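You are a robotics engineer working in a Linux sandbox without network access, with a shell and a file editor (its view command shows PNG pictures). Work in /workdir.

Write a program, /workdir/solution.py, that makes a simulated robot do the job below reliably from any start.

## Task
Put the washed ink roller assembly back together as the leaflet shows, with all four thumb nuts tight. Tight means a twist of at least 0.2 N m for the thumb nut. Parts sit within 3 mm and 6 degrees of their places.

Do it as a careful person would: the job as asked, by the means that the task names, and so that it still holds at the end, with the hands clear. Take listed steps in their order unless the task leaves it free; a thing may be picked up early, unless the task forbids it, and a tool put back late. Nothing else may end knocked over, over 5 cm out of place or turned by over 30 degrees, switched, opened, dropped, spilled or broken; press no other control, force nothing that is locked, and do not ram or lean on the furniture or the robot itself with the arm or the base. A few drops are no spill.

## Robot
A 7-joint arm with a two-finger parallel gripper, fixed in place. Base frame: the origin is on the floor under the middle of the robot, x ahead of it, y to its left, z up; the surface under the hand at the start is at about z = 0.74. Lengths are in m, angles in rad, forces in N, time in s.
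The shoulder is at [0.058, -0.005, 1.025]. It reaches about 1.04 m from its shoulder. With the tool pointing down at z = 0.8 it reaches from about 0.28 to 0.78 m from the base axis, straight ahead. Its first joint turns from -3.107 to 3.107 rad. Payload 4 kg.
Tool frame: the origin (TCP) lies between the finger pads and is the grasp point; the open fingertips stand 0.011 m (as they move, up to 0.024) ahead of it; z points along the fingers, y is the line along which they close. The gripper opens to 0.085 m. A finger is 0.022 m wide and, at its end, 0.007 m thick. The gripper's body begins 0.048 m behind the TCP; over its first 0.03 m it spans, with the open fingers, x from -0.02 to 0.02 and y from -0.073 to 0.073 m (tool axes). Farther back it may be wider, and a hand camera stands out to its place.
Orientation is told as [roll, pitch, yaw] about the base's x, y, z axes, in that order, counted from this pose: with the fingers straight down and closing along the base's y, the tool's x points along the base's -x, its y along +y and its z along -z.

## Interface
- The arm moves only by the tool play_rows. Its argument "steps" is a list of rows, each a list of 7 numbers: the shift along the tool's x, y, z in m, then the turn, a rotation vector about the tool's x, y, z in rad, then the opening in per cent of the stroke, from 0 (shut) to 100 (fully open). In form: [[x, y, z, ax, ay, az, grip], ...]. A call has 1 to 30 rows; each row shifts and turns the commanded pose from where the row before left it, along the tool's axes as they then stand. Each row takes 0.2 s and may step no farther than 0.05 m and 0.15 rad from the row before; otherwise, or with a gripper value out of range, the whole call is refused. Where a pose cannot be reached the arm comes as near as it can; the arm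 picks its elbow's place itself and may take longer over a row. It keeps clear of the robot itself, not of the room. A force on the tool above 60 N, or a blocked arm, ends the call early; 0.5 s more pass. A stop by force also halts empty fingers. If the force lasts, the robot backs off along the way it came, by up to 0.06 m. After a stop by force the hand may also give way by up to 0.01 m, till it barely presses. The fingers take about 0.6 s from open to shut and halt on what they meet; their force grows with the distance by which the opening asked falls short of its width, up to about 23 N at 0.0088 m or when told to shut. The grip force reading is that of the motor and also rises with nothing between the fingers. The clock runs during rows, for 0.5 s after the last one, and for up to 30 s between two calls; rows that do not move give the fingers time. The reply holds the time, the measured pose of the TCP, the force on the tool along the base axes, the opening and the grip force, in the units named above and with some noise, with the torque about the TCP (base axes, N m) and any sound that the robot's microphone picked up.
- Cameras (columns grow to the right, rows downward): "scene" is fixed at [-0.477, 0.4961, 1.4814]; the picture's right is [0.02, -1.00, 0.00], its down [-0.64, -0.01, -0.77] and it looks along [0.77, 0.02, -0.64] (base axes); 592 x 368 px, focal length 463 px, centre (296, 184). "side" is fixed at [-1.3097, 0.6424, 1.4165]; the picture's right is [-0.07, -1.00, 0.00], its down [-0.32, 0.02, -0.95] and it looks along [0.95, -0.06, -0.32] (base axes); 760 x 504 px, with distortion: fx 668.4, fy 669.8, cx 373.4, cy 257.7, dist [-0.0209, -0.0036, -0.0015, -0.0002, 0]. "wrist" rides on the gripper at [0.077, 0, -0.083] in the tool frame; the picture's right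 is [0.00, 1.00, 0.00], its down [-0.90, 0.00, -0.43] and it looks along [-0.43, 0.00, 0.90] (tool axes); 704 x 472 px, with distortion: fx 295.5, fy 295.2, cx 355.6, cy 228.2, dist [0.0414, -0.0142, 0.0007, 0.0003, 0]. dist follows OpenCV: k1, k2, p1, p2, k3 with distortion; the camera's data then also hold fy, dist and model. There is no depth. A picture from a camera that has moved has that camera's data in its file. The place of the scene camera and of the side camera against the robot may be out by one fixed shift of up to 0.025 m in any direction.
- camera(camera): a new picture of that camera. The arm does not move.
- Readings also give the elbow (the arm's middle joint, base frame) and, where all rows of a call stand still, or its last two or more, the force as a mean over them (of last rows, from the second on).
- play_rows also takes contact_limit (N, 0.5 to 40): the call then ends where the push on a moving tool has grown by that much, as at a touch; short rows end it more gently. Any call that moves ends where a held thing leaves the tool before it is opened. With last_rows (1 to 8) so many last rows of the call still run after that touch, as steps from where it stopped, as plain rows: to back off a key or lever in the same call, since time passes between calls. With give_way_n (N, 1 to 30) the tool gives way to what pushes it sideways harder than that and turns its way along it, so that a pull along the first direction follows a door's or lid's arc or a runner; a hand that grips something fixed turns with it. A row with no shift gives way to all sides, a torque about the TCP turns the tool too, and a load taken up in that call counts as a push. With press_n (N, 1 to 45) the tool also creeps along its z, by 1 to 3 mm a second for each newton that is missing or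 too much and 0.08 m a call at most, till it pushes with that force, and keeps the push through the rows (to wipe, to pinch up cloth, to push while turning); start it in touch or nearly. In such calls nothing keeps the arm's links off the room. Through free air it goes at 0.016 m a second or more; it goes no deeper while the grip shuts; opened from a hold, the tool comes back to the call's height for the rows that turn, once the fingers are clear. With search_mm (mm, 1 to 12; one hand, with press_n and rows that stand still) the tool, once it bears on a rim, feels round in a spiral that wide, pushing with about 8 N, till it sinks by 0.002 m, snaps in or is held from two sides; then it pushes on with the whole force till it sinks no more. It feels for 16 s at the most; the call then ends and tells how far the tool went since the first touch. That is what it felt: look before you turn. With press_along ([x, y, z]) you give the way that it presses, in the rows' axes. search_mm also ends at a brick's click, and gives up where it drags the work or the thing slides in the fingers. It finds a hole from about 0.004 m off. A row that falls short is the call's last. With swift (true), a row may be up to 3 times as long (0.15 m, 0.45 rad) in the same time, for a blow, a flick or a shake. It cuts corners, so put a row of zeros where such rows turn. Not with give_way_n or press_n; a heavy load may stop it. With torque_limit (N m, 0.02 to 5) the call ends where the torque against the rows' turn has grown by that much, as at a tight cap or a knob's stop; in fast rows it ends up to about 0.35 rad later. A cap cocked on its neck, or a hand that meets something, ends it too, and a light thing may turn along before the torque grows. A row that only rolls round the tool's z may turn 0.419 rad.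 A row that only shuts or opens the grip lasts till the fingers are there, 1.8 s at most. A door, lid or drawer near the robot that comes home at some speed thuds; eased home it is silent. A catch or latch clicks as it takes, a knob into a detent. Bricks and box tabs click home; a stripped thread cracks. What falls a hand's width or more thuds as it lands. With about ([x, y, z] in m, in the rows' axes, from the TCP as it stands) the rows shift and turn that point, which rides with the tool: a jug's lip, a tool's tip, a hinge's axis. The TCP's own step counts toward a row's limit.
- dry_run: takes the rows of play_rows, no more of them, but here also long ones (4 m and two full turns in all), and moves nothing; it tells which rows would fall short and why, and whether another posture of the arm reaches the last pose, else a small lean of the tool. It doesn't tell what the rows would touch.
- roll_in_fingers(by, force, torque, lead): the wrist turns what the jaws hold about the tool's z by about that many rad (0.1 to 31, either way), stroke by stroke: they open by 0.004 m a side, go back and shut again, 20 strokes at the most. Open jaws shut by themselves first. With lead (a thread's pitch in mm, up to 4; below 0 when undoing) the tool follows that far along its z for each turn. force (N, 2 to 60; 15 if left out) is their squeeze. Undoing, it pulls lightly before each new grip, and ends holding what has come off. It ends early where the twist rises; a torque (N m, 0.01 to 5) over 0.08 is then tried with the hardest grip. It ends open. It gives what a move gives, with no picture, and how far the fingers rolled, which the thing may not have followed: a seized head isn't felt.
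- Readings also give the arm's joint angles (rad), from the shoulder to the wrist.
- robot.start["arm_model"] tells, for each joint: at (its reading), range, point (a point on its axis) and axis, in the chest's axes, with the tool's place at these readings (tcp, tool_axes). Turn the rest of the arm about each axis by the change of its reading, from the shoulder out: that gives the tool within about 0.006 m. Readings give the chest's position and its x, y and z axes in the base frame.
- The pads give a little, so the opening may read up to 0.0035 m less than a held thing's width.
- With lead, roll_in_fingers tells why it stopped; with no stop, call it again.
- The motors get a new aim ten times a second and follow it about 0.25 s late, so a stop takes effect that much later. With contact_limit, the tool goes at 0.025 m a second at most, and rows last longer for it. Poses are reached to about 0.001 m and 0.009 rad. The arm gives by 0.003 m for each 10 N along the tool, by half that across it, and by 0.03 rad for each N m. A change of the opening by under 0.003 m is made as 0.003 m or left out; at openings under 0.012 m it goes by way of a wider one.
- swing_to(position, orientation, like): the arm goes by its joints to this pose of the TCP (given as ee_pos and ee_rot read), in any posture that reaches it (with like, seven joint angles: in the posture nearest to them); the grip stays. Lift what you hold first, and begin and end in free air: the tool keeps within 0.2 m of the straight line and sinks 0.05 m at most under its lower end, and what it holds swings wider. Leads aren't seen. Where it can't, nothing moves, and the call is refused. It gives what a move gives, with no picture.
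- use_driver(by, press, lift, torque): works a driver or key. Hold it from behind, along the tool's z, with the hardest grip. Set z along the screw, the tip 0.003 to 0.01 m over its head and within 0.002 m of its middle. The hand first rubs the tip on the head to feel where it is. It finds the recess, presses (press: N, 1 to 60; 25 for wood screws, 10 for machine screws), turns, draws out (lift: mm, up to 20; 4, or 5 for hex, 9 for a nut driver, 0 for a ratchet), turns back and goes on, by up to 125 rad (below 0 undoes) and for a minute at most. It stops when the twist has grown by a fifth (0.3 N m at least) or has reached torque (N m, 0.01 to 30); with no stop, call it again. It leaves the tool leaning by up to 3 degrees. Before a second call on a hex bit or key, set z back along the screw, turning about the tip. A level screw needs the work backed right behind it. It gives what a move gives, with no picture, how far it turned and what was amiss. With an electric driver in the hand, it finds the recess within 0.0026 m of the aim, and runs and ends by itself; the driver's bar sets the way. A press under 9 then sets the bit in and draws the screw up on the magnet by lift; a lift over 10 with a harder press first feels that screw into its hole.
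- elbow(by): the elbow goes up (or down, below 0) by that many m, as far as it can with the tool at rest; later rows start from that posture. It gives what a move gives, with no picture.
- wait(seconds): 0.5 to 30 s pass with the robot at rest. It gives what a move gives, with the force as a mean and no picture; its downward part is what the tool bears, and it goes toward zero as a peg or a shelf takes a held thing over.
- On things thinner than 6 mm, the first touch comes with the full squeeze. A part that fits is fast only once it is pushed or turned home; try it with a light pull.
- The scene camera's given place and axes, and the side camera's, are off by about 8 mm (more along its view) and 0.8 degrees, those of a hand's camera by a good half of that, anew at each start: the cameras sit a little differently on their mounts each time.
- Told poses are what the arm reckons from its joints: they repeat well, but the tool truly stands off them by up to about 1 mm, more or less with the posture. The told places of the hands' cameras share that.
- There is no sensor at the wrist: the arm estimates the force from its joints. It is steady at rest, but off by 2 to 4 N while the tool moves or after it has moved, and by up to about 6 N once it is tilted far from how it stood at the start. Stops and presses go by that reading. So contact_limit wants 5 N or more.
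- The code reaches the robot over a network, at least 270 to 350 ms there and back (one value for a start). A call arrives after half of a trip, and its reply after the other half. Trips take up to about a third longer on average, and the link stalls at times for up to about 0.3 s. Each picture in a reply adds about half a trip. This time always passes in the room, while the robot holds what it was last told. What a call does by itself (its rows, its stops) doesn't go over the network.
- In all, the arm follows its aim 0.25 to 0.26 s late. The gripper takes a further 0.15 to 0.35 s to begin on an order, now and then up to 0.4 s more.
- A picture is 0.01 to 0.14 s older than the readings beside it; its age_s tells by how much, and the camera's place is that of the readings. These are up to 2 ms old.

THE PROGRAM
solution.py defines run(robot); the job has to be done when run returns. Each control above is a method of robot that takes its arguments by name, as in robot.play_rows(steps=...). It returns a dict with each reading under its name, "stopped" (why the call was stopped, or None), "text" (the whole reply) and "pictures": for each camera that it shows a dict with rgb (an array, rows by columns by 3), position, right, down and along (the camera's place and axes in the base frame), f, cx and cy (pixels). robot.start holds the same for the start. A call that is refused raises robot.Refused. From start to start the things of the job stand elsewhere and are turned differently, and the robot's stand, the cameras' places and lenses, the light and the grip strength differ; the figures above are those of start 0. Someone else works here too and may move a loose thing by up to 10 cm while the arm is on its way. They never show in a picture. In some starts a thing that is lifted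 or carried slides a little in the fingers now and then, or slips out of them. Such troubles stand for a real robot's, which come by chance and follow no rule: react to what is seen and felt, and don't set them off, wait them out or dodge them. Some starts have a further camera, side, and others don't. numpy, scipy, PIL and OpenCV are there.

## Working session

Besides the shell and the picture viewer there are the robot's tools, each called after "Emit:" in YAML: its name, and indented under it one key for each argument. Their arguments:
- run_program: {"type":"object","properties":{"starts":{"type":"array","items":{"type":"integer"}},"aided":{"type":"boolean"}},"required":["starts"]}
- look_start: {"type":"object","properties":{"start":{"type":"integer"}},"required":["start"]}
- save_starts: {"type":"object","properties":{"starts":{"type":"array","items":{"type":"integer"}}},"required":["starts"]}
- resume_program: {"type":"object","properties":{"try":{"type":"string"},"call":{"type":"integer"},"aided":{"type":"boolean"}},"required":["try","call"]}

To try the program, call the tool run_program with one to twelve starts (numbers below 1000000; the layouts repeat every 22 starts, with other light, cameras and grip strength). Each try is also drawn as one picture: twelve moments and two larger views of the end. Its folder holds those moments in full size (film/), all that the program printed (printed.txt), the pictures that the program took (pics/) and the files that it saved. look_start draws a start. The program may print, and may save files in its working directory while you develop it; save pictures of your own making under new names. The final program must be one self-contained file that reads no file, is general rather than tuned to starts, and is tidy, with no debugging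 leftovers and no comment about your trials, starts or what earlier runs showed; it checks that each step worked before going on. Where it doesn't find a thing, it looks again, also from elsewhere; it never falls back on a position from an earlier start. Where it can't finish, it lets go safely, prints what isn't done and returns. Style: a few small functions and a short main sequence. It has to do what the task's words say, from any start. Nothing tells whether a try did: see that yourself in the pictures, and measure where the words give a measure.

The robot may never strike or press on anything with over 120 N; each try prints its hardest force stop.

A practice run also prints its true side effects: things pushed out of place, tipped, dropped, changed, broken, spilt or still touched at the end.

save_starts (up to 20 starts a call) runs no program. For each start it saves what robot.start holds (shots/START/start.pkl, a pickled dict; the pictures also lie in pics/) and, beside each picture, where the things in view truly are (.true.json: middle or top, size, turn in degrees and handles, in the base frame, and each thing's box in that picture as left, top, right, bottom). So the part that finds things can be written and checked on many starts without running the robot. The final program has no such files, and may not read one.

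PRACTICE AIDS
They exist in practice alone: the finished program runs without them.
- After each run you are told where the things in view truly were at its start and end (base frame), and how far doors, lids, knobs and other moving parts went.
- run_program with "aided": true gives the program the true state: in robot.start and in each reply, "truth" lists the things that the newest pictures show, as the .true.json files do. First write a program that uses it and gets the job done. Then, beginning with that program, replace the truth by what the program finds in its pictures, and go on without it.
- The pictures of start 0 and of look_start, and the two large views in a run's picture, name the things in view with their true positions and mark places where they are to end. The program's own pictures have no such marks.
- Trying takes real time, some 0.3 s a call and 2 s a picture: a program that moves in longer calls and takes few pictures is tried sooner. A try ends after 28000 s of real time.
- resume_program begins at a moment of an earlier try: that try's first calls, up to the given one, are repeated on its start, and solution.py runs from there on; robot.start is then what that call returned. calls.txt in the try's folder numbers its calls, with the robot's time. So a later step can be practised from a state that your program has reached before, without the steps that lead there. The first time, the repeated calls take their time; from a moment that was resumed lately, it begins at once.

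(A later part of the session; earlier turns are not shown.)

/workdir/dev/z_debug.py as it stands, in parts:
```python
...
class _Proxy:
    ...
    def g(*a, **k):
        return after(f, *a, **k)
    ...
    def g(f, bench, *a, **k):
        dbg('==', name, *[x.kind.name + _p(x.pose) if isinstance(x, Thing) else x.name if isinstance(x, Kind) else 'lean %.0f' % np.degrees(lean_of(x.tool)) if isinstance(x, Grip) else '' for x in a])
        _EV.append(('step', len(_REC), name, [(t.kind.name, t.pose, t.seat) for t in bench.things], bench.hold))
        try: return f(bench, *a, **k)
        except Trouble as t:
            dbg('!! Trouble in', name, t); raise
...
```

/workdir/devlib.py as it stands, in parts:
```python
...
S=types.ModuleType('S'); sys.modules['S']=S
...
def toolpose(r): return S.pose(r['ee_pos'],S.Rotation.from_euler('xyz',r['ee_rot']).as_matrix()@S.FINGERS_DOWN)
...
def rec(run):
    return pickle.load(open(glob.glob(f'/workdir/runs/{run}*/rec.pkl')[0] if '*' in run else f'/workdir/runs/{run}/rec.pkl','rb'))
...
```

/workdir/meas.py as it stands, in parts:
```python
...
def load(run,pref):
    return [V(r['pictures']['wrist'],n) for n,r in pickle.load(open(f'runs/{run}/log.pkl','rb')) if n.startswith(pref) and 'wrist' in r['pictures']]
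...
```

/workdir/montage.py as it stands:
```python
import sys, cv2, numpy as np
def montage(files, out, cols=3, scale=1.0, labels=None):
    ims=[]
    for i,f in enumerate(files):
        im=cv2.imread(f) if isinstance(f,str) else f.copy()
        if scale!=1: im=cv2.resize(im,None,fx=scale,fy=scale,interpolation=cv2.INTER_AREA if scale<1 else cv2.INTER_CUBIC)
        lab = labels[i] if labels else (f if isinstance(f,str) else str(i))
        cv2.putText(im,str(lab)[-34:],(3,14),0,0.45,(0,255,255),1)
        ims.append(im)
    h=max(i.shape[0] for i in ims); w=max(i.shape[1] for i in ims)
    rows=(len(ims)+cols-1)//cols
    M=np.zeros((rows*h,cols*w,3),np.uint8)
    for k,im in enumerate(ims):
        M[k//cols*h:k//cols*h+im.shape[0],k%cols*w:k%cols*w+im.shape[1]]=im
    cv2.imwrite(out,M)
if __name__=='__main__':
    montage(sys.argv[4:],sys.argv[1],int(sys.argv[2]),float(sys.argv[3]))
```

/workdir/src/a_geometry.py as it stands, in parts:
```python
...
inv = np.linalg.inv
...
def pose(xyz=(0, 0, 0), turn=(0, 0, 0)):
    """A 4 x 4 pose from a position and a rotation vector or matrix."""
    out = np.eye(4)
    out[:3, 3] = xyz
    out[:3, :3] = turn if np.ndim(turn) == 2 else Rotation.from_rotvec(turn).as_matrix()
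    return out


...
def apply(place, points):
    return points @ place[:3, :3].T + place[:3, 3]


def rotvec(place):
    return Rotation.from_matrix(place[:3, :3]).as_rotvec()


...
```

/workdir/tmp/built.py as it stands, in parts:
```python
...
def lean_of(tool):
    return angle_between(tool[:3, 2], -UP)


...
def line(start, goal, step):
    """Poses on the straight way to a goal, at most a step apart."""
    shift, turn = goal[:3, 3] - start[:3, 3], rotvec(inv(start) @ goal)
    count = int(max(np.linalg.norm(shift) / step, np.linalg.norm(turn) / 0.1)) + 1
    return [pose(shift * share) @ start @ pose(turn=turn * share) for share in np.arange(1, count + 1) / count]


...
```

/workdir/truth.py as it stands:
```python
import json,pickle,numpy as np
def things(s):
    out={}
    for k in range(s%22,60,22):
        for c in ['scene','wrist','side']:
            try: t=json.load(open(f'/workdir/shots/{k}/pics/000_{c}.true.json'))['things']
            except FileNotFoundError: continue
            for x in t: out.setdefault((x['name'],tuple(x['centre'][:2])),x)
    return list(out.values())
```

Emit:
run_program:
  starts: [64,57,50,44,33,26]
  aided: true

```text
start 64: the program ran to its end; ended at 270 s after 108 calls; force stops 0; side effects: none; picture: runs/011_start64/film.png
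truly, at the start (base frame, m): roller frame middle [0.434, 0.571, 0.789], turned 133.0 degrees; drip pan middle [0.366, 0.387, 0.748], turned 66.0 degrees; bronze bearing middle [0.291, 0.53, 0.758], turned -45.0 degrees; bronze bearing middle [0.068, 0.721, 0.758], turned -155.0 degrees; nylon bearing middle [0.596, 0.518, 0.758], turned 48.0 degrees; nylon bearing middle [0.284, 0.446, 0.758], turned -25.0 degrees; bronze bearing middle [0.221, 0.533, 0.758], turned -45.0 degrees; bronze bearing middle [0.305, 0.636, 0.758], turned 36.0 degrees; rubber roller middle [0.566, 0.348, 0.769], turned -45.0 degrees; copper roller middle [0.619, 0.401, 0.769], turned -45.0 degrees; rubber roller middle [0.513, 0.295, 0.769], turned -45.0 degrees; keeper bar middle [0.307, 0.776, 0.745], turned 172.0 degrees; keeper bar middle [0.116, 0.674, 0.745], turned -66.0 degrees; thumb nut middle [0.176, 0.621, 0.747], turned -90.0 degrees; thumb nut middle [0.266, 0.666, 0.747], turned -166.0 degrees; thumb nut middle [0.455, 0.241, 0.747], turned 79.0 degrees
truly, at the end (base frame, m): roller frame middle [0.428, 0.561, 0.789], turned 133.0 degrees; drip pan middle [0.338, 0.391, 0.748], turned -30.0 degrees; bronze bearing middle [0.314, 0.547, 0.753], turned -47.0 degrees; bronze bearing middle [0.068, 0.721, 0.758], turned -155.0 degrees; nylon bearing middle [0.596, 0.518, 0.758], turned 48.0 degrees; nylon bearing middle [0.284, 0.446, 0.758], turned -25.0 degrees; bronze bearing middle [0.221, 0.533, 0.758], turned -45.0 degrees; bronze bearing middle [0.305, 0.636, 0.758], turned 36.0 degrees; rubber roller middle [0.566, 0.348, 0.769], turned -45.0 degrees; copper roller middle [0.619, 0.401, 0.769], turned -45.0 degrees; rubber roller middle [0.513, 0.295, 0.769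], turned -45.0 degrees; keeper bar middle [0.307, 0.776, 0.745], turned 172.0 degrees; keeper bar middle [0.116, 0.674, 0.745], turned -66.0 degrees; thumb nut middle [0.176, 0.621, 0.747], turned -90.0 degrees; thumb nut middle [0.266, 0.666, 0.747], turned -166.0 degrees; thumb nut middle [0.455, 0.241, 0.747], turned 79.0 degrees
the bronze bearing slipped out of the fingers; trying again
the frame was not found again; trying again
the frame was not found again; trying again
the frame was not found again; trying again
the frame was not found again; trying again
the frame was not found again; trying again
the frame was not found again; trying again
the frame was not found again; trying again
Stopped, as the drip pan could not be fitted. Not fitted: drip pan, bronze bearing, bronze bearing, bronze bearing, bronze bearing, nylon bearing, nylon bearing, rubber roller, rubber roller, copper roller, keeper bar, keeper bar, thumb nut, thumb nut, thumb nut, thumb nut.
things 18 clock 270 cpu 47 rss 318

start 57: the program ran to its end; ended at 1681 s after 309 calls; force stops 0; side effects: none; picture: runs/011_start57/film.png
truly, at the start (base frame, m): roller frame middle [0.354, 0.472, 0.789], turned -50.0 degrees; drip pan middle [0.303, 0.288, 0.748], turned 12.0 degrees; bronze bearing middle [0.474, 0.518, 0.758], turned 166.0 degrees; bronze bearing middle [0.237, 0.598, 0.758], turned -92.0 degrees; nylon bearing middle [0.35, 0.839, 0.758], turned -47.0 degrees; nylon bearing middle [0.167, 0.511, 0.758], turned -93.0 degrees; bronze bearing middle [0.103, 0.686, 0.758], turned -19.0 degrees; bronze bearing middle [0.277, 0.379, 0.758], turned 128.0 degrees; rubber roller middle [0.524, 0.26, 0.769], turned -59.0 degrees; copper roller middle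 [0.588, 0.299, 0.769], turned -59.0 degrees; rubber roller middle [0.46, 0.222, 0.769], turned -59.0 degrees; keeper bar middle [0.127, 0.627, 0.745], turned 138.0 degrees; keeper bar middle [0.082, 0.517, 0.745], turned 51.0 degrees; thumb nut middle [-0.02, 0.733, 0.747], turned -160.0 degrees; thumb nut middle [0.087, 0.808, 0.747], turned 108.0 degrees; thumb nut middle [0.406, 0.143, 0.747], turned -109.0 degrees
truly, at the end (base frame, m): roller frame middle [0.354, 0.472, 0.789], turned -50.0 degrees; drip pan middle [0.353, 0.472, 0.762], turned 131.0 degrees; bronze bearing middle [0.379, 0.398, 0.799], turned -49.0 degrees; bronze bearing middle [0.329, 0.546, 0.799], turned -50.0 degrees; nylon bearing middle [0.307, 0.527, 0.799], turned -50.0 degrees; nylon bearing middle [0.401, 0.417, 0.799], turned -49.0 degrees; bronze bearing middle [0.285, 0.508, 0.799], turned -49.0 degrees; bronze bearing middle [0.422, 0.436, 0.799], turned 130.0 degrees; rubber roller middle [0.334, 0.451, 0.792], turned 131.0 degrees; copper roller middle [0.354, 0.472, 0.81], turned 130.0 degrees; rubber roller middle [0.376, 0.49, 0.792], turned 130.0 degrees; keeper bar middle [0.401, 0.417, 0.822], turned 130.0 degrees; keeper bar middle [0.307, 0.526, 0.822], turned -50.0 degrees; thumb nut middle [0.265, 0.491, 0.834], turned 151.0 degrees; thumb nut middle [0.358, 0.381, 0.834], turned 34.0 degrees; thumb nut middle [0.443, 0.453, 0.834], turned -127.0 degrees
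the copper roller is not where it was; trying again
the thumb nut is not where it was; trying again
things 19 clock 1681 cpu 48 rss 332

start 50: the program ran to its end; ended at 545 s after 284 calls; force stops 0; side effects: none; picture: runs/011_start50/film.png
truly, at the start (base frame, m): roller frame middle [0.598, 0.019, 0.789], turned -170.0 degrees; drip pan middle [0.411, 0.044, 0.748], turned -43.0 degrees; bronze bearing middle [0.562, 0.202, 0.758], turned 160.0 degrees; bronze bearing middle [0.44, 0.142, 0.758], turned 115.0 degrees; nylon bearing middle [0.64, 0.25, 0.758], turned 29.0 degrees; nylon bearing middle [0.827, 0.271, 0.758], turned 79.0 degrees; bronze bearing middle [0.456, 0.285, 0.758], turned 97.0 degrees; bronze bearing middle [0.602, 0.393, 0.758], turned 42.0 degrees; rubber roller middle [0.491, -0.245, 0.769], turned -90.0 degrees; copper roller middle [0.566, -0.245, 0.769], turned -90.0 degrees; rubber roller middle [0.416, -0.245, 0.769], turned -90.0 degrees; keeper bar middle [0.555, 0.329, 0.745], turned -79.0 degrees; keeper bar middle [0.454, 0.522, 0.745], turned 78.0 degrees; thumb nut middle [0.684, 0.444, 0.747], turned -91.0 degrees; thumb nut middle [0.483, 0.43, 0.747], turned -79.0 degrees; thumb nut middle [0.561, -0.388, 0.747], turned 127.0 degrees
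truly, at the end (base frame, m): roller frame middle [0.598, 0.019, 0.789], turned -170.0 degrees; drip pan middle [0.598, 0.018, 0.762], turned 10.0 degrees; bronze bearing middle [0.532, -0.022, 0.799], turned 10.0 degrees; bronze bearing middle [0.522, 0.035, 0.799], turned 10.0 degrees; nylon bearing middle [0.64, 0.25, 0.758], turned 29.0 degrees; nylon bearing middle [0.827, 0.271, 0.758], turned 79.0 degrees; bronze bearing middle [0.412, 0.271, 0.753], turned 133.0 degrees; bronze bearing middle [0.674, 0.003, 0.799], turned 10.0 degrees; rubber roller middle [0.491, -0.245, 0.769], turned -90.0 degrees; copper roller middle [0.566, -0.245, 0.769], turned -90.0 degrees; rubber roller middle [0.416, -0.245, 0.769], turned -90.0 degrees; keeper bar middle [0.555, 0.329, 0.745], turned -79.0 degrees; keeper bar middle [0.454, 0.522, 0.745], turned 78.0 degrees; thumb nut middle [0.684, 0.444, 0.747], turned -91.0 degrees; thumb nut middle [0.483, 0.43, 0.747], turned -79.0 degrees; thumb nut middle [0.561, -0.388, 0.747], turned 127.0 degrees
the bronze bearing slipped out of the fingers; trying again
the bronze bearing is not where it was; trying again
no bronze bearing was found; trying again
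no bronze bearing was found; trying again
no bronze bearing was found; trying again
no bronze bearing was found; trying again
no bronze bearing was found; trying again
no bronze bearing was found; trying again
no bronze bearing was found; trying again
no bronze bearing was found; trying again
Stopped, as the bronze bearing could not be fitted. Not fitted: bronze bearing, nylon bearing, nylon bearing, rubber roller, rubber roller, copper roller, keeper bar, keeper bar, thumb nut, thumb nut, thumb nut, thumb nut.
things 16 clock 545 cpu 68 rss 327

start 44: the program ran to its end; ended at 1582 s after 436 calls; force stops 0; side effects: none; picture: runs/011_start44/film.png
truly, at the start (base frame, m): roller frame middle [0.38, 0.454, 0.789], turned -33.0 degrees; drip pan middle [0.258, 0.356, 0.748], turned -57.0 degrees; bronze bearing middle [0.351, 0.262, 0.758], turned 16.0 degrees; bronze bearing middle [0.073, 0.602, 0.758], turned 10.0 degrees; nylon bearing middle [0.262, 0.623, 0.758], turned 57.0 degrees; nylon bearing middle [0.309, 0.596, 0.758], turned -155.0 degrees; bronze bearing middle [0.056, 0.76, 0.758], turned -19.0 degrees; bronze bearing middle [0.11, 0.491, 0.758], turned 49.0 degrees; rubber roller middle [0.547, 0.302, 0.769], turned -48.0 degrees; copper roller middle [0.603, 0.353, 0.769], turned -48.0 degrees; rubber roller middle [0.491, 0.252, 0.769], turned -48.0 degrees; keeper bar middle [0.218, 0.829, 0.745], turned -175.0 degrees; keeper bar middle [0.184, 0.601, 0.745], turned 66.0 degrees; thumb nut middle [0.058, 0.544, 0.747], turned -116.0 degrees; thumb nut middle [-0.011, 0.629, 0.747], turned -30.0 degrees; thumb nut middle [0.708, 0.252, 0.747], turned 72.0 degrees
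truly, at the end (base frame, m): roller frame middle [0.38, 0.454, 0.789], turned -33.0 degrees; drip pan middle [0.379, 0.453, 0.762], turned 146.0 degrees; bronze bearing middle [0.303, 0.468, 0.799], turned -33.0 degrees; bronze bearing middle [0.424, 0.39, 0.799], turned -33.0 degrees; nylon bearing middle [0.44, 0.414, 0.799], turned -33.0 degrees; nylon bearing middle [0.319, 0.493, 0.799], turned 146.0 degrees; bronze bearing middle [0.456, 0.439, 0.799], turned -33.0 degrees; bronze bearing middle [0.335, 0.518, 0.799], turned -33.0 degrees; rubber roller middle [0.364, 0.428, 0.792], turned -33.0 degrees; copper roller middle [0.379, 0.454, 0.81], turned -33.0 degrees; rubber roller middle [0.396, 0.478, 0.792], turned -33.0 degrees; keeper bar middle [0.44, 0.413, 0.822], turned 147.0 degrees; keeper bar middle [0.319, 0.494, 0.822], turned -33.0 degrees; thumb nut middle [0.289, 0.446, 0.834], turned -173.0 degrees; thumb nut middle [0.409, 0.367, 0.834], turned -83.0 degrees; thumb nut middle [0.35, 0.54, 0.834], turned 64.0 degrees
the copper roller is not where it was; trying again
the frame was not found again; trying again
no thumb nut was found; trying again
no thumb nut was found; trying again
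no thumb nut was found; trying again
no thumb nut was found; trying again
no thumb nut was found; trying again
no thumb nut was found; trying again
no thumb nut was found; trying again
Stopped, as the thumb nut could not be fitted. Not fitted: thumb nut.
things 19 clock 1582 cpu 50 rss 321

start 33: the program ran to its end; ended at 760 s after 353 calls; force stops 0; side effects: none; picture: runs/011_start33/film.png
truly, at the start (base frame, m): roller frame middle [0.458, 0.555, 0.789], turned -53.0 degrees; drip pan middle [0.346, 0.439, 0.748], turned -6.0 degrees; bronze bearing middle [0.387, 0.336, 0.758], turned 150.0 degrees; bronze bearing middle [0.319, 0.673, 0.758], turned -168.0 degrees; nylon bearing middle [0.513, 0.386, 0.758], turned -148.0 degrees; nylon bearing middle [0.271, 0.815, 0.758], turned 30.0 degrees; bronze bearing middle [0.184, 0.68, 0.758], turned 39.0 degrees; bronze bearing middle [0.294, 0.59, 0.758], turned -114.0 degrees; rubber roller middle [0.656, 0.26, 0.769], turned -55.0 degrees; copper roller middle [0.717, 0.303, 0.769], turned -55.0 degrees; rubber roller middle [0.594, 0.217, 0.769], turned -55.0 degrees; keeper bar middle [0.365, 0.741, 0.745], turned 78.0 degrees; keeper bar middle [0.226, 0.531, 0.745], turned 40.0 degrees; thumb nut middle [0.244, 0.622, 0.747], turned -108.0 degrees; thumb nut middle [0.11, 0.678, 0.747], turned 2.0 degrees; thumb nut middle [0.67, 0.071, 0.747], turned 28.0 degrees
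truly, at the end (base frame, m): roller frame middle [0.453, 0.547, 0.789], turned -53.0 degrees; drip pan middle [0.346, 0.422, 0.748], turned 59.0 degrees; bronze bearing middle [0.387, 0.336, 0.758], turned 150.0 degrees; bronze bearing middle [0.319, 0.673, 0.758], turned -168.0 degrees; nylon bearing middle [0.513, 0.386, 0.758], turned -148.0 degrees; nylon bearing middle [0.271, 0.815, 0.758], turned 30.0 degrees; bronze bearing middle [0.184, 0.68, 0.758], turned 39.0 degrees; bronze bearing middle [0.294, 0.59, 0.758], turned -114.0 degrees; rubber roller middle [0.656, 0.26, 0.769], turned -55.0 degrees; copper roller middle [0.717, 0.303, 0.769], turned -55.0 degrees; rubber roller middle [0.594, 0.217, 0.769], turned -55.0 degrees; keeper bar middle [0.365, 0.741, 0.745], turned 78.0 degrees; keeper bar middle [0.226, 0.531, 0.745], turned 40.0 degrees; thumb nut middle [0.244, 0.622, 0.747], turned -108.0 degrees; thumb nut middle [0.11, 0.678, 0.747], turned 2.0 degrees; thumb nut middle [0.67, 0.071, 0.747], turned 28.0 degrees
the frame was not found again; trying again
the frame was not found again; trying again
the frame was not found again; trying again
the frame was not found again; trying again
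the frame was not found again; trying again
the frame was not found again; trying again
the frame was not found again; trying again
the frame was not found again; trying again
Stopped, as the drip pan could not be fitted. Not fitted: drip pan, bronze bearing, bronze bearing, bronze bearing, bronze bearing, nylon bearing, nylon bearing, rubber roller, rubber roller, copper roller, keeper bar, keeper bar, thumb nut, thumb nut, thumb nut, thumb nut.
things 19 clock 760 cpu 66 rss 331

start 26: the program ran to its end; ended at 1450 s after 458 calls; force stops 0; side effects: none; picture: runs/011_start26/film.png
truly, at the start (base frame, m): roller frame middle [0.439, 0.352, 0.789], turned -136.0 degrees; drip pan middle [0.326, 0.498, 0.748], turned -49.0 degrees; bronze bearing middle [0.287, 0.325, 0.758], turned 41.0 degrees; bronze bearing middle [0.186, 0.604, 0.758], turned 124.0 degrees; nylon bearing middle [0.275, 0.442, 0.758], turned -175.0 degrees; nylon bearing middle [0.409, 0.716, 0.758], turned -114.0 degrees; bronze bearing middle [0.204, 0.65, 0.758], turned 84.0 degrees; bronze bearing middle [0.529, 0.497, 0.758], turned 77.0 degrees; rubber roller middle [0.592, 0.2, 0.769], turned -63.0 degrees; copper roller middle [0.659, 0.234, 0.769], turned -63.0 degrees; rubber roller middle [0.525, 0.166, 0.769], turned -63.0 degrees; keeper bar middle [0.19, 0.502, 0.745], turned -111.0 degrees; keeper bar middle [0.423, 0.573, 0.745], turned -143.0 degrees; thumb nut middle [0.279, 0.666, 0.747], turned -94.0 degrees; thumb nut middle [0.098, 0.61, 0.747], turned 95.0 degrees; thumb nut middle [0.726, 0.076, 0.747], turned 61.0 degrees
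truly, at the end (base frame, m): roller frame middle [0.439, 0.352, 0.789], turned -136.0 degrees; drip pan middle [0.44, 0.352, 0.762], turned -136.0 degrees; bronze bearing middle [0.407, 0.282, 0.799], turned -136.0 degrees; bronze bearing middle [0.511, 0.382, 0.799], turned 44.0 degrees; nylon bearing middle [0.387, 0.302, 0.799], turned 44.0 degrees; nylon bearing middle [0.49, 0.402, 0.799], turned 44.0 degrees; bronze bearing middle [0.471, 0.423, 0.799], turned -136.0 degrees; bronze bearing middle [0.367, 0.323, 0.799], turned -136.0 degrees; rubber roller middle [0.419, 0.373, 0.792], turned 44.0 degrees; copper roller middle [0.438, 0.352, 0.81], turned 44.0 degrees; rubber roller middle [0.458, 0.33, 0.792], turned 44.0 degrees; keeper bar middle [0.491, 0.402, 0.822], turned 43.0 degrees; keeper bar middle [0.387, 0.302, 0.822], turned 44.0 degrees; thumb nut middle [0.532, 0.306, 0.747], turned 166.0 degrees; thumb nut middle [0.348, 0.343, 0.834], turned 30.0 degrees; thumb nut middle [0.425, 0.262, 0.834], turned 79.0 degrees
the nut did not come tight: the grip shut on nothing; trying again
no thumb nut was found; trying again
no thumb nut was found; trying again
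no thumb nut was found; trying again
no thumb nut was found; trying again
no thumb nut was found; trying again
no thumb nut was found; trying again
no thumb nut was found; trying again
no thumb nut was found; trying again
Stopped, as the thumb nut could not be fitted. Not fitted: thumb nut.
things 19 clock 1450 cpu 48 rss 319
```

```bash
cd /workdir && for s in 50 64 26; do echo == $s; grep -E '# (gripped|held|feel|!!|checked)' runs/011_start$s/trace.txt | awk '/feel/{if(p~/held/)print "      ",$2,$3,$4; p=$0; next}{print; p=$0}' | sed 's/   # //; s/ bearing//; s/ roller//; s/base\[[^]]*\] //' | cut -c1-130 | head -64; done
```

```text
== 50
gripped drip pan looks (-0.5 1.5 1.2) turn -0.5 match 0.64 TRUE tool[-0.5 -0.7 -0.4] tilt 0
held drip pan shift (-1.6 -0.6 -0.0) turn -0.1 match 0.61 still 0.46 TRUE tool[ 1.6 -2.3 -0.3] tilt 0
       feel short -0.2
checked drip pan TRUE tool[ 1.2 -1.1 -0.4] tilt 0
gripped bronze looks (-1.0 -0.1 2.2) turn 0.9 match 0.57 TRUE tool[ 2.9 -0.7 -0.4] tilt 0
held bronze shift (2.4 0.6 0.4) turn -0.2 match 0.65 still 0.27 TRUE tool[-1.2 -1.1 -0.4] tilt 0
       feel short 1.3
checked bronze TRUE tool[-1.7 -2.1 -0.4] tilt 0
gripped bronze looks (-0.7 1.1 1.4) turn 0.5 match 0.61 TRUE tool[ 1.6 -0.3 -0.4] tilt 0
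held bronze shift (2.3 -0.3 1.0) turn 0.0 match 0.65 still 0.24 TRUE tool[-1.1 -1.7 -0.8] tilt 0
       feel short 0.6
checked bronze TRUE tool[-1.8 -1.8 -0.4] tilt 0
gripped bronze looks (-1.0 1.3 1.3) turn 0.6 match 0.63 TRUE tool[ 0.8 -0.5 -0.4] tilt 1
!! Trouble in insert the bronze slipped out of the fingers
!! Trouble in pick the bronze is not where it was
gripped bronze looks (-0.6 1.7 1.0) turn 0.5 match 0.61 TRUE tool[-1.3 -0.3 -0.4] tilt 0
held bronze shift (0.2 -0.8 0.9) turn -0.1 match 0.59 still 0.41 TRUE tool[-0.9 -1.1 -1.3] tilt 0
       feel short 0.3
checked bronze TRUE tool[-2.  -2.  -0.4] tilt 0
!! Trouble in fit_part the bronze could not be fitted
== 64
gripped drip pan looks (-1.2 1.3 1.4) turn 0.7 match 0.69 TRUE tool[-0.2 -0.2 -0.3] tilt 0
held drip pan shift (2.7 -1.4 0.6) turn -0.8 match 0.72 still 0.41 TRUE tool[-1.7  0.2 -0.9] tilt 0
       feel short 1.5
gripped bronze looks (-0.4 1.4 1.1) turn 0.3 match 0.61 TRUE tool[-0.7 -0.3 -0.2] tilt 0
!! Trouble in set_down the bronze slipped out of the fingers
!! Trouble in draw_frame_near the bronze slipped out of the fingers
!! Trouble in draw_frame_near the frame was not found again
!! Trouble in draw_frame_near the frame was not found again
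!! Trouble in draw_frame_near the frame was not found again
!! Trouble in draw_frame_near the frame was not found again
!! Trouble in draw_frame_near the frame was not found again
!! Trouble in draw_frame_near the frame was not found again
!! Trouble in draw_frame_near the frame was not found again
!! Trouble in fit_part the drip pan could not be fitted
== 26
gripped drip pan looks (-0.4 -0.0 1.0) turn -0.3 match 0.67 TRUE tool[ 1.3  0.5 -0.5] tilt 0
held drip pan shift (0.8 1.2 0.6) turn -0.1 match 0.65 still 0.48 TRUE tool[ 0.9 -1.2 -0.9] tilt 0
       feel short 3.3
checked drip pan TRUE tool[ 1.2 -0.5 -0.5] tilt 0
gripped bronze looks (-0.7 -0.0 1.8) turn 0.6 match 0.58 TRUE tool[ 2.3  0.4 -1. ] tilt 0
held bronze shift (2.9 0.1 -0.7) turn -0.2 match 0.65 still 0.28 TRUE tool[-1.2  0.2  0.1] tilt 0
       feel short 0.8
checked bronze TRUE tool[-1.8 -1.3 -0.2] tilt 0
gripped bronze looks (-1.1 1.0 1.7) turn -0.1 match 0.59 TRUE tool[-0.9  0.1 -0.5] tilt 0
held bronze shift (-2.6 -1.1 0.3) turn 0.2 match 0.55 still 0.24 TRUE tool[1.6 0.5 0. ] tilt 0
       feel short 0.5
checked bronze TRUE tool[ 0.7  0.4 -0.5] tilt 0
gripped bronze looks (-0.6 1.2 1.2) turn 0.2 match 0.67 TRUE tool[ 0.4 -0.6 -0.5] tilt 1
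held bronze shift (0.9 -1.1 0.9) turn -0.1 match 0.60 still 0.35 TRUE tool[-1.5 -0.3 -0.9] tilt 0
       feel short 0.7
checked bronze TRUE tool[-1.3 -0.4 -0.5] tilt 0
gripped bronze looks (-0.9 1.1 1.2) turn -0.3 match 0.68 TRUE tool[-1.  -0.  -0.5] tilt 0
held bronze shift (-2.9 -1.3 4.0) turn 0.3 match 0.55 still 0.39 TRUE tool[ 2.   0.5 -0.3] tilt 0
       feel short -0.1
checked bronze TRUE tool[ 1.4  0.6 -0.6] tilt 0
gripped nylon looks (-1.3 0.5 1.0) turn -0.3 match 0.61 TRUE tool[ 1.6  0.4 -0.5] tilt 0
held nylon shift (2.6 -0.4 0.6) turn 0.4 match 0.63 still 0.28 TRUE tool[-1.5 -0.2 -1.4] tilt 0
       feel short 1.0
checked nylon TRUE tool[-1.4 -0.5 -0.5] tilt 0
gripped nylon looks (-0.2 1.3 0.8) turn -0.7 match 0.55 TRUE tool[ 2.  -0.   0.1] tilt 0
held nylon shift (-0.0 -0.6 0.0) turn 0.0 match 0.50 still 0.50 TRUE tool[ 1.9 -1.4 -0. ] tilt 0
       feel short 1.1
gripped nylon looks (-0.9 -0.6 1.3) turn -0.0 match 0.61 TRUE tool[ 1.1  0.1 -0.5] tilt 0
held nylon shift (2.7 1.2 4.9) turn 0.4 match 0.64 still 0.26 TRUE tool[-1.6 -0.9 -1.4] tilt 0
       feel short 0.5
checked nylon TRUE tool[-2.2 -0.  -0.5] tilt 0
gripped rubber looks (-0.4 -0.3 -0.0) turn 0.0 match 0.48 TRUE tool[-1.1 -0.1 -0.5] tilt 9
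held rubber shift (0.0 1.7 0.0) turn -0.0 match 0.41 still 0.41 TRUE tool[-1.8 -1.1 -0.5] tilt 9
       feel short 0.8
checked rubber TRUE tool[-0.9 -1.2 -0.5] tilt 9
gripped rubber looks (-0.4 -0.1 -0.0) turn 0.2 match 0.46 TRUE tool[-1.2 -0.2 -0.5] tilt 9
held rubber shift (3.3 1.2 2.5) turn -0.6 match 0.59 still 0.31 TRUE tool[-0.4 -1.6 -0.8] tilt 7
       feel short 0.3
checked rubber TRUE tool[ 0.5 -1.  -0.5] tilt 9
gripped copper looks (-0.2 -0.1 0.1) turn -0.2 match 0.52 TRUE tool[-1.6 -0.2 -0.5] tilt 9
held copper shift (-1.1 1.8 -0.1) turn 0.0 match 0.59 still 0.46 TRUE tool[-0.4 -1.1  0.4] tilt 9
       feel short -0.8
checked copper TRUE tool[-0.4 -1.8 -0.3] tilt 9
gripped keeper bar looks (-0.2 -0.1 0.4) turn 0.0 match 0.75 TRUE tool[ 2.   0.5 -0.5] tilt 0
held keeper bar shift (1.8 0.1 2.6) turn -1.6 match 0.66 still 0.18 TRUE tool[-0.  -0.  -3.5] tilt 0
       feel short 0.3
checked keeper bar TRUE tool[-1.3 -0.7 -0.6] tilt 0
gripped keeper bar looks (-0.2 -0.8 0.7) turn -0.3 match 0.74 TRUE tool[ 1.3  0.8 -0.5] tilt 0
held keeper bar shift (2.4 1.0 1.0) turn -0.2 match 0.70 still 0.19 TRUE tool[-1.1 -0.2 -1. ] tilt 0
       feel short -0.5
checked keeper bar TRUE tool[-2.  -0.4 -0.5] tilt 0
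gripped thumb nut looks (1.8 0.4 -2.2) turn 1.9 match 0.33 TRUE tool[ 0.4 -0.2 -0.5] tilt 1
held thumb nut shift (-4.1 1.6 5.7) turn -0.9 match 0.58 still 0.31 TRUE tool[ 4.5 -1.7 -6.3] tilt 1
       feel short -0.0
!! Trouble in tighten the nut did not come tight: the grip shut on nothing
gripped thumb nut looks (-1.2 1.2 0.9) turn -0.0 match 0.54 TRUE tool[-0.7 -0.3 -0.5] tilt 1
held thumb nut shift (-2.7 -0.1 2.5) turn 0.1 match 0.59 still 0.27 TRUE tool[ 1.6 -1.3 -2.8] tilt 0
       feel short 0.2
checked thumb nut TRUE tool[-0.4  1.9 -0.6] tilt 0
gripped thumb nut looks (-0.7 0.7 1.3) turn -0.6 match 0.55 TRUE tool[ 2.1 -0.3 -0.5] tilt 1
held thumb nut shift (0.0 0.4 0.0) turn -0.0 match 0.43 still 0.43 TRUE tool[ 2.1 -1.4 -1.3] tilt 1
       feel short 0.1
checked thumb nut TRUE tool[-0.2  1.1 -0.6] tilt 0
gripped thumb nut looks (-0.0 1.6 1.0) turn 1.2 match 0.49 TRUE tool[-183.4 -204.3  -34.3] tilt 180
```

```bash
cd /workdir && python - <<'E'
from devlib import *
R=rec('011_start26'); last=R['start']; k=0
p=R['start']['pictures']['wrist']
def told(p): return S.pose(p['position'],np.array([p['right'],p['down'],p['along']]).T)
C0=S.inv(toolpose(last))@told(p); print(C0.round(5))
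for n,(name,kw,r) in enumerate(R['calls'],1):
    if isinstance(r,str): continue
    if name=='camera':
        if k==0: print(r.keys(), r['text'][:300], r['pictures']['wrist'].keys())
        k+=1
        D=S.inv(toolpose(last))@told(r['pictures']['wrist'])@S.inv(C0)
        if k<34: print(n,(D[:3,3]*1000).round(1),np.degrees(S.rotvec(D)).round(2),r['pictures']['wrist'].get('age_s'),np.round(last['ee_pos'],3),'roll %.1f'%last['joint angles'][6], last['wrist_force'])
    if 'ee_pos' in r: last=r
E
```

```text
[[-4.000e-04 -9.026e-01 -4.305e-01  7.610e-02]
 [ 1.000e+00  3.000e-04 -1.500e-03 -1.100e-03]
 [ 1.500e-03 -4.305e-01  9.027e-01 -8.340e-02]
 [ 0.000e+00  0.000e+00  0.000e+00  1.000e+00]]
dict_keys(['stopped', 'text', 'taken', 'truth', 'pictures']) taken dict_keys(['position', 'right', 'down', 'along', 'f', 'cx', 'cy', 'fy', 'dist', 'model', 'age_s'])
3 [-1.   2.3 -0.2] [-0.14 -0.19 -0.  ] 0.036 [ 0.614 -0.07   1.039] roll 1.7 [-0.4, 1.0, 0.3]
5 [-0.9  1.8 -0.7] [-0.12 -0.22  0.01] 0.048 [0.606 0.126 1.038] roll 1.6 [1.4, -0.5, -0.1]
7 [-0.5  1.4 -0.1] [-0.05 -0.03 -0.01] 0.025 [0.53  0.304 1.041] roll 1.6 [1.7, -0.8, 0.4]
9 [-0.7  1.  -0.2] [0.01 0.14 0.08] 0.036 [0.397 0.447 1.041] roll 1.5 [1.6, -1.2, -1.1]
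11 [-0.7  0.2 -0.2] [ 0.04  0.1  -0.02] 0.038 [0.224 0.535 1.041] roll 1.5 [1.4, -0.5, 0.2]
13 [ 0.2 -0.1 -0.1] [-0.06  0.15  0.03] 0.049 [0.032 0.558 1.039] roll 1.5 [0.6, -1.0, 0.4]
18 [-0.3  0.3 -0.1] [ 0.08 -0.    0.07] 0.027 [0.399 0.355 0.929] roll 2.1 [2.0, 0.3, 0.0]
20 [-0.7  0.9 -0.2] [-0.03 -0.15 -0.05] 0.026 [0.425 0.388 0.928] roll 1.2 [0.8, -0.4, 0.1]
22 [ 0.4  2.5 -0.4] [-0.17 -0.03 -0.12] 0.042 [0.467 0.377 0.93 ] roll 0.2 [1.2, 0.8, -0.1]
24 [ 2.4  2.  -0.2] [-0.23  0.02 -0.14] 0.04 [0.474 0.334 0.93 ] roll -0.8 [0.8, 0.5, -0.1]
26 [2.  0.2 0.1] [ 0.01  0.16 -0.06] 0.036 [0.44  0.311 0.929] roll -1.7 [2.1, 0.0, -0.1]
29 [-0.9  1.1 -0.6] [-0.06 -0.13  0.09] 0.04 [0.326 0.496 0.83 ] roll 1.2 [0.3, 0.4, 1.2]
32 [-0.6  1.3 -0.2] [-0.01 -0.13 -0.01] 0.026 [0.326 0.497 0.767] roll 1.2 [1.5, -0.5, 1.1]
35 [0.5 2.6 0.2] [-0.27 -0.1  -0.04] 0.025 [0.44  0.35  0.879] roll 0.2 [0.7, 1.3, -0.7]
40 [0.4 2.8 0.3] [-0.11 -0.09  0.01] 0.033 [0.44  0.351 0.831] roll 0.2 [0.3, -0.6, -0.9]
42 [-0.9  1.  -0.4] [-0.01 -0.01 -0.07] 0.035 [0.278 0.333 0.845] roll 1.0 [1.1, 0.5, 1.0]
45 [-0.7  1.4  0.1] [ 0.03 -0.09 -0.07] 0.028 [0.286 0.324 0.782] roll 1.0 [0.1, 0.2, 0.6]
49 [ 2.2  1.5 -0.4] [-0.1   0.15 -0.05] 0.029 [0.41  0.278 0.892] roll -0.9 [-0.5, -0.3, -0.6]
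53 [ 2.7  1.8 -0.1] [-0.18  0.15  0.06] 0.053 [0.406 0.282 0.874] roll -0.9 [1.6, -0.2, -0.4]
55 [1.9 1.8 0. ] [-0.17  0.05  0.04] 0.031 [0.528 0.495 0.843] roll -0.9 [0.6, -1.5, -0.8]
58 [ 2.   2.2 -0.1] [-0.13  0.07 -0.06] 0.051 [0.53  0.496 0.78 ] roll -0.8 [1.0, -0.6, 1.6]
61 [-0.6  1.1  0.1] [-0.02 -0.14 -0.43] 0.027 [0.367 0.32  0.892] roll 1.5 [1.9, 0.9, -2.0]
65 [-0.5  1.2 -0.4] [ 0.03 -0.1  -0.03] 0.051 [0.365 0.324 0.872] roll 1.5 [1.1, -0.8, -0.7]
67 [ 0.4  2.5 -0.4] [-0.12 -0.07 -0.04] 0.052 [0.187 0.602 0.842] roll -0.6 [1.1, -0.8, 0.1]
70 [ 0.9  2.4 -0.1] [-0.2  -0.06 -0.02] 0.035 [0.186 0.602 0.78 ] roll -0.5 [1.5, 0.0, 1.5]
73 [2.3 1.4 0.1] [-0.13  0.17 -0.07] 0.048 [0.513 0.38  0.892] roll -1.2 [-0.4, 0.8, -0.3]
77 [ 2.7  1.2 -0.1] [-0.18  0.1   0.04] 0.045 [0.51  0.381 0.874] roll -1.2 [0.8, 0.2, -0.6]
79 [ 2.1  2.3 -0.1] [-0.15  0.09  0.01] 0.024 [0.204 0.646 0.844] roll -1.2 [1.1, -0.6, -0.9]
82 [1.9 2.2 0.1] [-0.16 -0.01 -0.05] 0.031 [0.205 0.649 0.78 ] roll -1.2 [1.6, -1.7, 0.8]
85 [-0.7  0.9  0.2] [ 0.02 -0.2   0.03] 0.054 [0.47  0.42  0.891] roll 1.6 [-0.2, 0.0, -0.5]
89 [-0.6  1.5 -0.4] [-0.01 -0.08 -0.03] 0.035 [0.47  0.423 0.876] roll 1.6 [0.8, 0.8, -0.9]
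91 [-1.4  1.4  1.1] [-0.1  -0.15  0.  ] 0.028 [0.276 0.441 0.846] roll 0.7 [0.7, 0.0, 1.3]
94 [-0.6  2.  -0.1] [-0.05 -0.16 -0.01] 0.031 [0.276 0.44  0.78 ] roll 0.7 [2.0, -0.6, 1.6]
```

```bash
cd /workdir && python - <<'E'
from devlib import *
def told(p): return S.pose(p['position'],np.array([p['right'],p['down'],p['along']]).T)
for s in (26,50,64,57,44,33):
    R=rec(f'011_start{s}'); last=R['start']; A=[];B=[];W=[];P=[]
    for n,(name,kw,r) in enumerate(R['calls'],1):
        if isinstance(r,str): continue
        if name=='camera':
            T=toolpose(last); C=told(r['pictures']['wrist'])
            A.append(np.c_[T[:3,:3],np.eye(3)]); B.append(C[:3,3]-T[:3,3]); W.append(S.Rotation.from_matrix(T[:3,:3].T@C[:3,:3]).as_matrix()); P.append((T,C))
        if 'ee_pos' in r: last=r
    x,*_=np.linalg.lstsq(np.vstack(A),np.concatenate(B),rcond=None); res=(np.concatenate(B)-np.vstack(A)@x).reshape(-1,3)
    Rm=S.Rotation.from_matrix(W); m=Rm.mean(); e=(Rm*m.inv()).as_rotvec()
    eb=np.array([T[:3,:3]@v for (T,C),v in zip(P,e)])
    print(s,'c',(x[:3]*1000).round(2),'d',(x[3:]*1000).round(2),'res',(res.std(0)*1000).round(2),'rot res tool',np.degrees(e.std(0)).round(2),'base mean',np.degrees(eb.mean(0)).round(2),'std',np.degrees(eb.std(0)).round(2), m.as_matrix()[:,2].round(4))
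    print('    chest',R['start']['chest position'],R['start']['chest axes'][0],last['chest position'],last['chest axes'][0], last['ee_pos'],last['ee_rot'])
E
```

```text
26 c [ 7.687e+01 -2.000e-02 -8.304e+01] d [ 0.83 -0.96  0.43] res [0.34 0.29 0.39] rot res tool [0.11 0.1  0.07] base mean [-0.09 -0.02 -0.  ] std [0.08 0.08 0.07] [-0.4306  0.001   0.9025]
    chest [-0.0001, -0.0, 1.0247] [1.0, 0.0002, 0.0] [-0.0001, -0.0, 1.0247] [1.0, 0.0, 0.0] [0.5071, -0.0552, 1.051] [0.002, 0.0, -1.693]
50 c [ 76.84  -0.12 -82.16] d [-0.37 -1.32  1.45] res [0.3  0.36 0.38] rot res tool [0.09 0.11 0.07] base mean [0.01 0.01 0.  ] std [0.1  0.09 0.07] [-0.4312  0.0013  0.9022]
    chest [-0.0001, -0.0, 1.0247] [1.0, -0.0004, 0.0] [-0.0001, -0.0, 1.0247] [1.0, 0.0, 0.0] [0.4155, -0.2753, 1.05] [0.002, -0.003, -2.225]
64 c [ 7.680e+01 -4.000e-02 -8.302e+01] d [ 1.54 -0.5   0.76] res [0.3  0.25 0.36] rot res tool [0.06 0.07 0.08] base mean [-0.05 -0.01 -0.  ] std [0.05 0.05 0.08] [-4.306e-01  4.000e-04  9.025e-01]
    chest [0.0001, 0.0001, 1.0248] [1.0, 0.0002, 0.0] [-0.0001, 0.0001, 1.0246] [1.0, 0.0, 0.0] [0.3451, 0.3483, 1.0508] [0.002, 0.002, -0.679]
57 c [ 7.687e+01  2.000e-02 -8.302e+01] d [-0.82 -1.17  0.61] res [0.28 0.26 0.39] rot res tool [0.06 0.06 0.05] base mean [ 0.02 -0.02 -0.  ] std [0.06 0.05 0.05] [-4.297e-01  1.000e-04  9.030e-01]
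    chest [0.0, -0.0001, 1.0249] [1.0, 0.0002, 0.0] [0.0, -0.0001, 1.0249] [1.0, 0.0, 0.0] [0.2336, 0.4155, 1.0503] [0.003, 0.002, -0.396]
44 c [ 7.686e+01 -6.000e-02 -8.276e+01] d [-1.47 -1.04  0.95] res [0.31 0.3  0.46] rot res tool [0.09 0.09 0.08] base mean [-0.03  0.03  0.  ] std [0.07 0.09 0.08] [-4.311e-01  7.000e-04  9.023e-01]
    chest [0.0001, -0.0001, 1.0246] [1.0, 0.0002, 0.0] [0.0001, -0.0001, 1.0246] [1.0, 0.0, 0.0] [0.5087, 0.0349, 1.0498] [0.007, -0.002, -1.494]
33 c [ 7.687e+01  5.000e-02 -8.274e+01] d [ 1.44 -1.14  1.06] res [0.3  0.28 0.47] rot res tool [0.07 0.08 0.08] base mean [-0.01 -0.04 -0.  ] std [0.07 0.07 0.08] [-4.297e-01  3.000e-04  9.029e-01]
    chest [0.0, 0.0001, 1.0248] [1.0, 0.0002, 0.0] [-0.0001, -0.0001, 1.0246] [1.0, 0.0, 0.0] [0.3133, 0.3741, 1.0506] [-0.003, 0.0, -0.593]
```

```bash
cd /workdir && python - <<'E'
from devlib import *
import json
out=[]
for s in range(40):
    st=pickle.load(open(f'shots/{s}/start.pkl','rb')); T=toolpose(st); p=st['pictures']['wrist']
    out.append((np.array(p['position'])-S.apply(T,S.CAMERA_PLACE))*1000)
print('d over 40 starts: mean',np.mean(out,0).round(2),'max',np.abs(out).max(0).round(2),'norm',np.linalg.norm(out,axis=1).round(1))
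for s in (26,50,64,57,44,33):
    R=rec(f'011_start{s}'); line=[]
    def tru(n,name):
        r=R['calls'][n-1][2]; last=[c[2] for c in R['calls'][:n] if not isinstance(c[2],str) and 'ee_pos' in c[2]][-1]; T=toolpose(last)
        x=min([x for x in r['truth'] if x['name']==name],key=lambda x:np.linalg.norm(x['centre']-T[:3,3]),default=None)
        return (S.apply(S.inv(T),np.array(x['centre']))*1000,x['tilt'],np.degrees(S.lean_of(T))) if x else None
    for e in R['events']:
        if e[0]=='gripped': g=tru(e[1],e[2])
        if e[0]=='held':
            h=tru(e[1],e[2])
            if g and h: line.append('%s(%.1f %.1f %.1f t%d)'%(e[2][:3],*(h[0]-g[0]),h[1]-g[1]))
    print(s,' '.join(line))
E
```

```text
d over 40 starts: mean [-0.04 -0.07  0.77] max [2.3 2.  1.1] norm [2.2 1.2 1.4 2.4 1.8 1.8 1.6 2.2 2.  1.8 2.1 1.5 1.4 1.8 1.7 1.8 1.5 2.1
 1.7 2.1 1.9 2.  2.  1.4 1.8 2.1 1.5 2.1 1.6 2.1 1.9 1.7 1.9 2.3 1.5 2.2
 1.7 1.4 2.4 1.7]
26 dri(0.3 -0.6 0.2 t0) bro(-0.6 -0.1 0.4 t0) bro(-0.2 0.2 0.9 t0) bro(-1.0 0.4 0.5 t-1) bro(0.0 0.3 4.2 t0) nyl(-0.6 -0.4 -0.3 t0) nyl(-0.1 -0.6 -0.1 t0) nyl(-0.1 -0.5 4.1 t0) rub(-0.6 0.3 0.0 t0) rub(4.1 -0.4 2.2 t-2) cop(0.1 0.8 0.8 t0) kee(-0.1 -0.5 -0.4 t0) kee(0.0 -0.8 0.6 t0) thu(0.0 0.5 -0.1 t0) thu(-0.4 0.1 0.2 t-1) thu(0.0 0.0 -0.8 t0) thu(-3.8 -31.0 32.7 t0) thu(150.9 280.6 112.5 t0)
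50 dri(0.6 -0.7 0.1 t0) bro(-1.6 0.1 0.4 t0) bro(-0.3 -0.5 0.6 t0) bro(0.6 -0.0 0.1 t0)
64 dri(1.3 0.3 -0.1 t0)
57 dri(0.7 1.6 -0.1 t0) bro(-0.7 0.9 -0.5 t0) bro(1.4 -1.3 0.8 t0) bro(-0.1 0.2 0.7 t0) bro(-0.1 1.0 1.4 t1) nyl(0.8 -0.3 0.2 t1) nyl(0.5 0.3 1.3 t-1) nyl(0.4 0.7 1.3 t0) rub(0.5 1.4 -0.6 t0) rub(1.1 2.1 0.3 t-1) cop(0.9 1.4 0.4 t0) kee(1.2 0.9 1.1 t0) kee(-0.2 -0.7 -1.4 t0) thu(0.3 -0.9 -1.5 t1) thu(-1.0 0.0 0.0 t1) thu(-0.7 0.1 0.7 t0) thu(101.2 405.6 46.7 t0) thu(-127.6 33.6 112.6 t0) thu(-0.8 0.6 -0.3 t0) thu(0.2 1.0 -0.1 t1)
44 dri(0.7 -0.5 0.2 t0) bro(0.5 0.2 -0.2 t0) bro(0.2 0.7 0.2 t0) bro(-0.5 1.4 0.1 t0) bro(-0.4 0.5 -0.5 t1) nyl(0.4 0.7 -0.2 t0) nyl(0.1 0.5 0.0 t1) rub(-0.3 -0.7 -0.2 t0) rub(-1.6 -0.4 -0.5 t0) cop(-0.1 0.6 -0.4 t0) kee(0.7 0.1 -0.3 t0) kee(0.6 -0.4 1.3 t0) kee(0.1 1.0 0.7 t0) thu(0.8 -0.2 0.2 t0) thu(0.9 0.2 -0.2 t0) thu(0.2 -0.5 -0.1 t0) thu(195.5 261.7 109.8 t0)
33 dri(-0.2 0.4 -0.1 t0) dri(-0.5 -1.2 2.0 t0) dri(0.2 -0.6 -0.2 t1) dri(0.7 -0.1 -0.8 t0) dri(-0.7 -1.4 1.9 t0) dri(-0.6 -0.3 0.4 t1) dri(0.4 -0.1 -0.1 t0) dri(-0.0 -0.5 0.4 t0) dri(0.2 0.4 0.1 t0) dri(-1.1 0.8 0.9 t0) dri(0.2 -0.9 0.2 t0) dri(0.1 -0.7 0.3 t0) dri(0.5 0.7 -0.4 t1) dri(0.1 -0.8 -0.2 t0) dri(-0.0 0.3 0.1 t0) dri(0.3 0.3 -0.4 t0) dri(-0.3 -0.2 1.5 t0) dri(0.1 -0.1 -0.1 t1) dri(-0.2 -0.0 -0.3 t0) dri(-0.1 -1.0 1.1 t0) dri(-0.1 -0.3 0.0 t1) dri(0.8 0.3 -0.5 t0) dri(-0.2 -0.4 0.6 t0) dri(-0.3 -1.0 -0.9 t0)
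```

```bash
cd /workdir && for s in 50 64; do grep -B7 -A8 -m1 'slipped' runs/011_start$s/trace.txt | cut -c1-200; echo; done; grep -A22 -m1 'draw_frame_near' runs/011_start33/trace.txt | tail -3 | cut -c1-200;  grep -B12 -m1 'not found again' runs/011_start33/trace.txt | cut -c1-200
```

```text
   # feel short 0.6 d(0.3 0.4 -0.6)mm (0.2 -0.1 0.3)deg
66 play_rows 1  t171 [0.4556 0.2824 0.7805] F [0.4, 0.2, 0.1] Mz 0.14 op 18.8 q3,7 0.36 -0.17 elb 1.33  ['mean force: [0.31, 0.13, 0.03]']
67 camera {'camera': 'wrist'}
   # gripped bronze bearing looks (-1.0 1.3 1.3) turn 0.6 match 0.63 TRUE base[0.7 0.6 0.4] tool[ 0.8 -0.5 -0.4] tilt 1
68 play_rows 4  t173 [0.4556 0.283  0.8104] F [-0.3, -0.4, -0.7] Mz 0.17 op 18.8 q3,7 0.39 -0.20 elb 1.34  
   # == insert 
69 play_rows 18  t175 [0.4557 0.2824 0.8922] F [-2.0, 0.3, -0.5] Mz 0.1 op 0.0 q3,7 0.43 -0.26 elb 1.37 stopped in row 4: the held thing left the tool; the commanded pose is now the measured one 
   # !! Trouble in insert the bronze bearing slipped out of the fingers
70 play_rows 17  t179 [0.4285 0.3255 0.9258] F [-0.6, -0.7, 0.1] Mz 0.16 op 84.8 q3,7 -0.09 1.35 elb 1.39  
71 camera {'camera': 'wrist'}
72 play_rows 25  t186 [0.488  0.2416 0.9259] F [-0.5, -0.3, -0.7] Mz 0.06 op 84.8 q3,7 0.67 -1.06 elb 1.37  
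73 camera {'camera': 'wrist'}
   # find bronze bearing [('(0.6010 0.3907 0.7396 y41.8)', 0.44)] cpu 0.4
   # == pick bronze bearing(0.6010 0.3907 0.7396 y41.8) lean 10
74 play_rows 8  t189 [0.5907 0.4    0.845 ] F [0.7, 0.7, 0.4] Mz 0.01 op 28.8 q3,7 0.67 -1.33 elb 1.22  
75 camera {'camera': 'wrist'}

   # feel short 0.1 d(-0.1 -0.4 -0.1)mm (0.3 0.2 -0.2)deg
42 play_rows 1  t118 [0.2916 0.5301 0.7802] F [-0.1, 0.3, 1.2] Mz 0.13 op 18.7 q3,7 0.38 -0.08 elb 1.28  ['mean force: [-0.11, 0.2, 1.02]']
43 camera {'camera': 'wrist'}
   # gripped bronze bearing looks (-0.4 1.4 1.1) turn 0.3 match 0.61 TRUE base[-0.6 -0.3  0.2] tool[-0.7 -0.3 -0.2] tilt 0
44 play_rows 4  t120 [0.2921 0.5296 0.8103] F [-0.9, 0.1, -1.2] Mz 0.12 op 18.7 q3,7 0.39 -0.10 elb 1.29  
   # == set_down 
45 play_rows 15  t121 [0.2918 0.5298 0.8904] F [-0.3, -1.2, 0.8] Mz 0.1 op 0.0 q3,7 0.44 -0.12 elb 1.32 stopped in row 4: the held thing left the tool; the commanded pose is now the measured one 
   # !! Trouble in set_down the bronze bearing slipped out of the fingers
   # !! Trouble in draw_frame_near the bronze bearing slipped out of the fingers
   # == draw_frame_near
46 play_rows 13  t125 [0.4358 0.5698 0.8655] F [0.0, -0.5, 0.1] Mz 0.18 op 76.4 q3,7 0.07 1.35 elb 1.22  
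47 camera {'camera': 'wrist'}
   # frame (0.4356 0.5703 0.7398 y132.7) d(0.0 0.1 0.0)mm (0.0 0.0 -0.0)deg match 0.61 TRUE base[-1.6  0.7 -0. ] tool[ 1.6 -0.7  0. ] tilt 0
48 play_rows 8 {'contact_limit': 7} t131 [0.4355 0.5708 0.7718] F [-0.2, -0.3, 1.7] Mz 0.16 op 76.4 q3,7 0.09 1.37 elb 1.19  
   # feel short 0.1 d(0.4 0.3 -0.1)mm (0.0 0.1 -0.3)deg
49 play_rows 1  t133 [0.4346 0.5702 0.7719] F [-3.2, -3.1, 2.8] Mz -0.01 op 68.1 q3,7 0.09 1.37 elb 1.19  ['mean force: [-2.12, -2.25, 1.96]']

   # see drip pan (0.4633 0.3126 0.7402 y30.4) d(0.2 0.4 -0.0)mm (-0.0 -0.0 0.4)deg match 0.62
39 play_rows 17  t108 [0.4597 0.5535 0.8672] F [-0.5, -0.7, -1.2] Mz 0.12 op 76.8 q3,7 -0.21 1.21 elb 1.22  
40 camera {'camera': 'wrist'}
58 play_rows 4  t149 [0.4635 0.3129 0.7981] F [-2.5, 1.6, -1.9] Mz 0.05 op 56.0 q3,7 0.02 -0.10 elb 1.33  
   # == insert 
59 play_rows 22  t155 [0.4551 0.5453 0.8808] F [-1.3, 0.4, 0.8] Mz -0.08 op 56.0 q3,7 -0.34 1.16 elb 1.23  
60 camera {'camera': 'wrist'}
   # held drip pan shift (-1.1 -1.1 1.4) turn -0.9 match 0.56 still 0.42 TRUE base[-0.7 -0.6 -0.8] tool[-0.  -0.9  0.8] tilt 0
61 play_rows 6  t158 [0.3785 0.5593 0.9649] F [-1.5, 1.6, -1.4] Mz -0.11 op 56.0 q3,7 -0.40 1.20 elb 1.33  
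62 camera {'camera': 'wrist'}
63 play_rows 13  t162 [0.4721 0.5707 0.9765] F [-2.7, 1.0, -0.6] Mz -0.09 op 56.0 q3,7 -0.10 -0.03 elb 1.28  
64 camera {'camera': 'wrist'}
65 play_rows 13  t166 [0.4911 0.4783 0.9672] F [-1.9, 2.0, -1.9] Mz -0.02 op 56.0 q3,7 0.17 -1.30 elb 1.34  
66 camera {'camera': 'wrist'}
   # frame (0.4549 0.5465 0.7456 y127.5) d(0.0 0.0 0.0)mm (-0.0 -0.0 -0.0)deg match 0.00 TRUE base[-1.9  0.5 -5.8] tool[-1.9  1.6  5.6] tilt 0
   # !! Trouble in insert the frame was not found again
```

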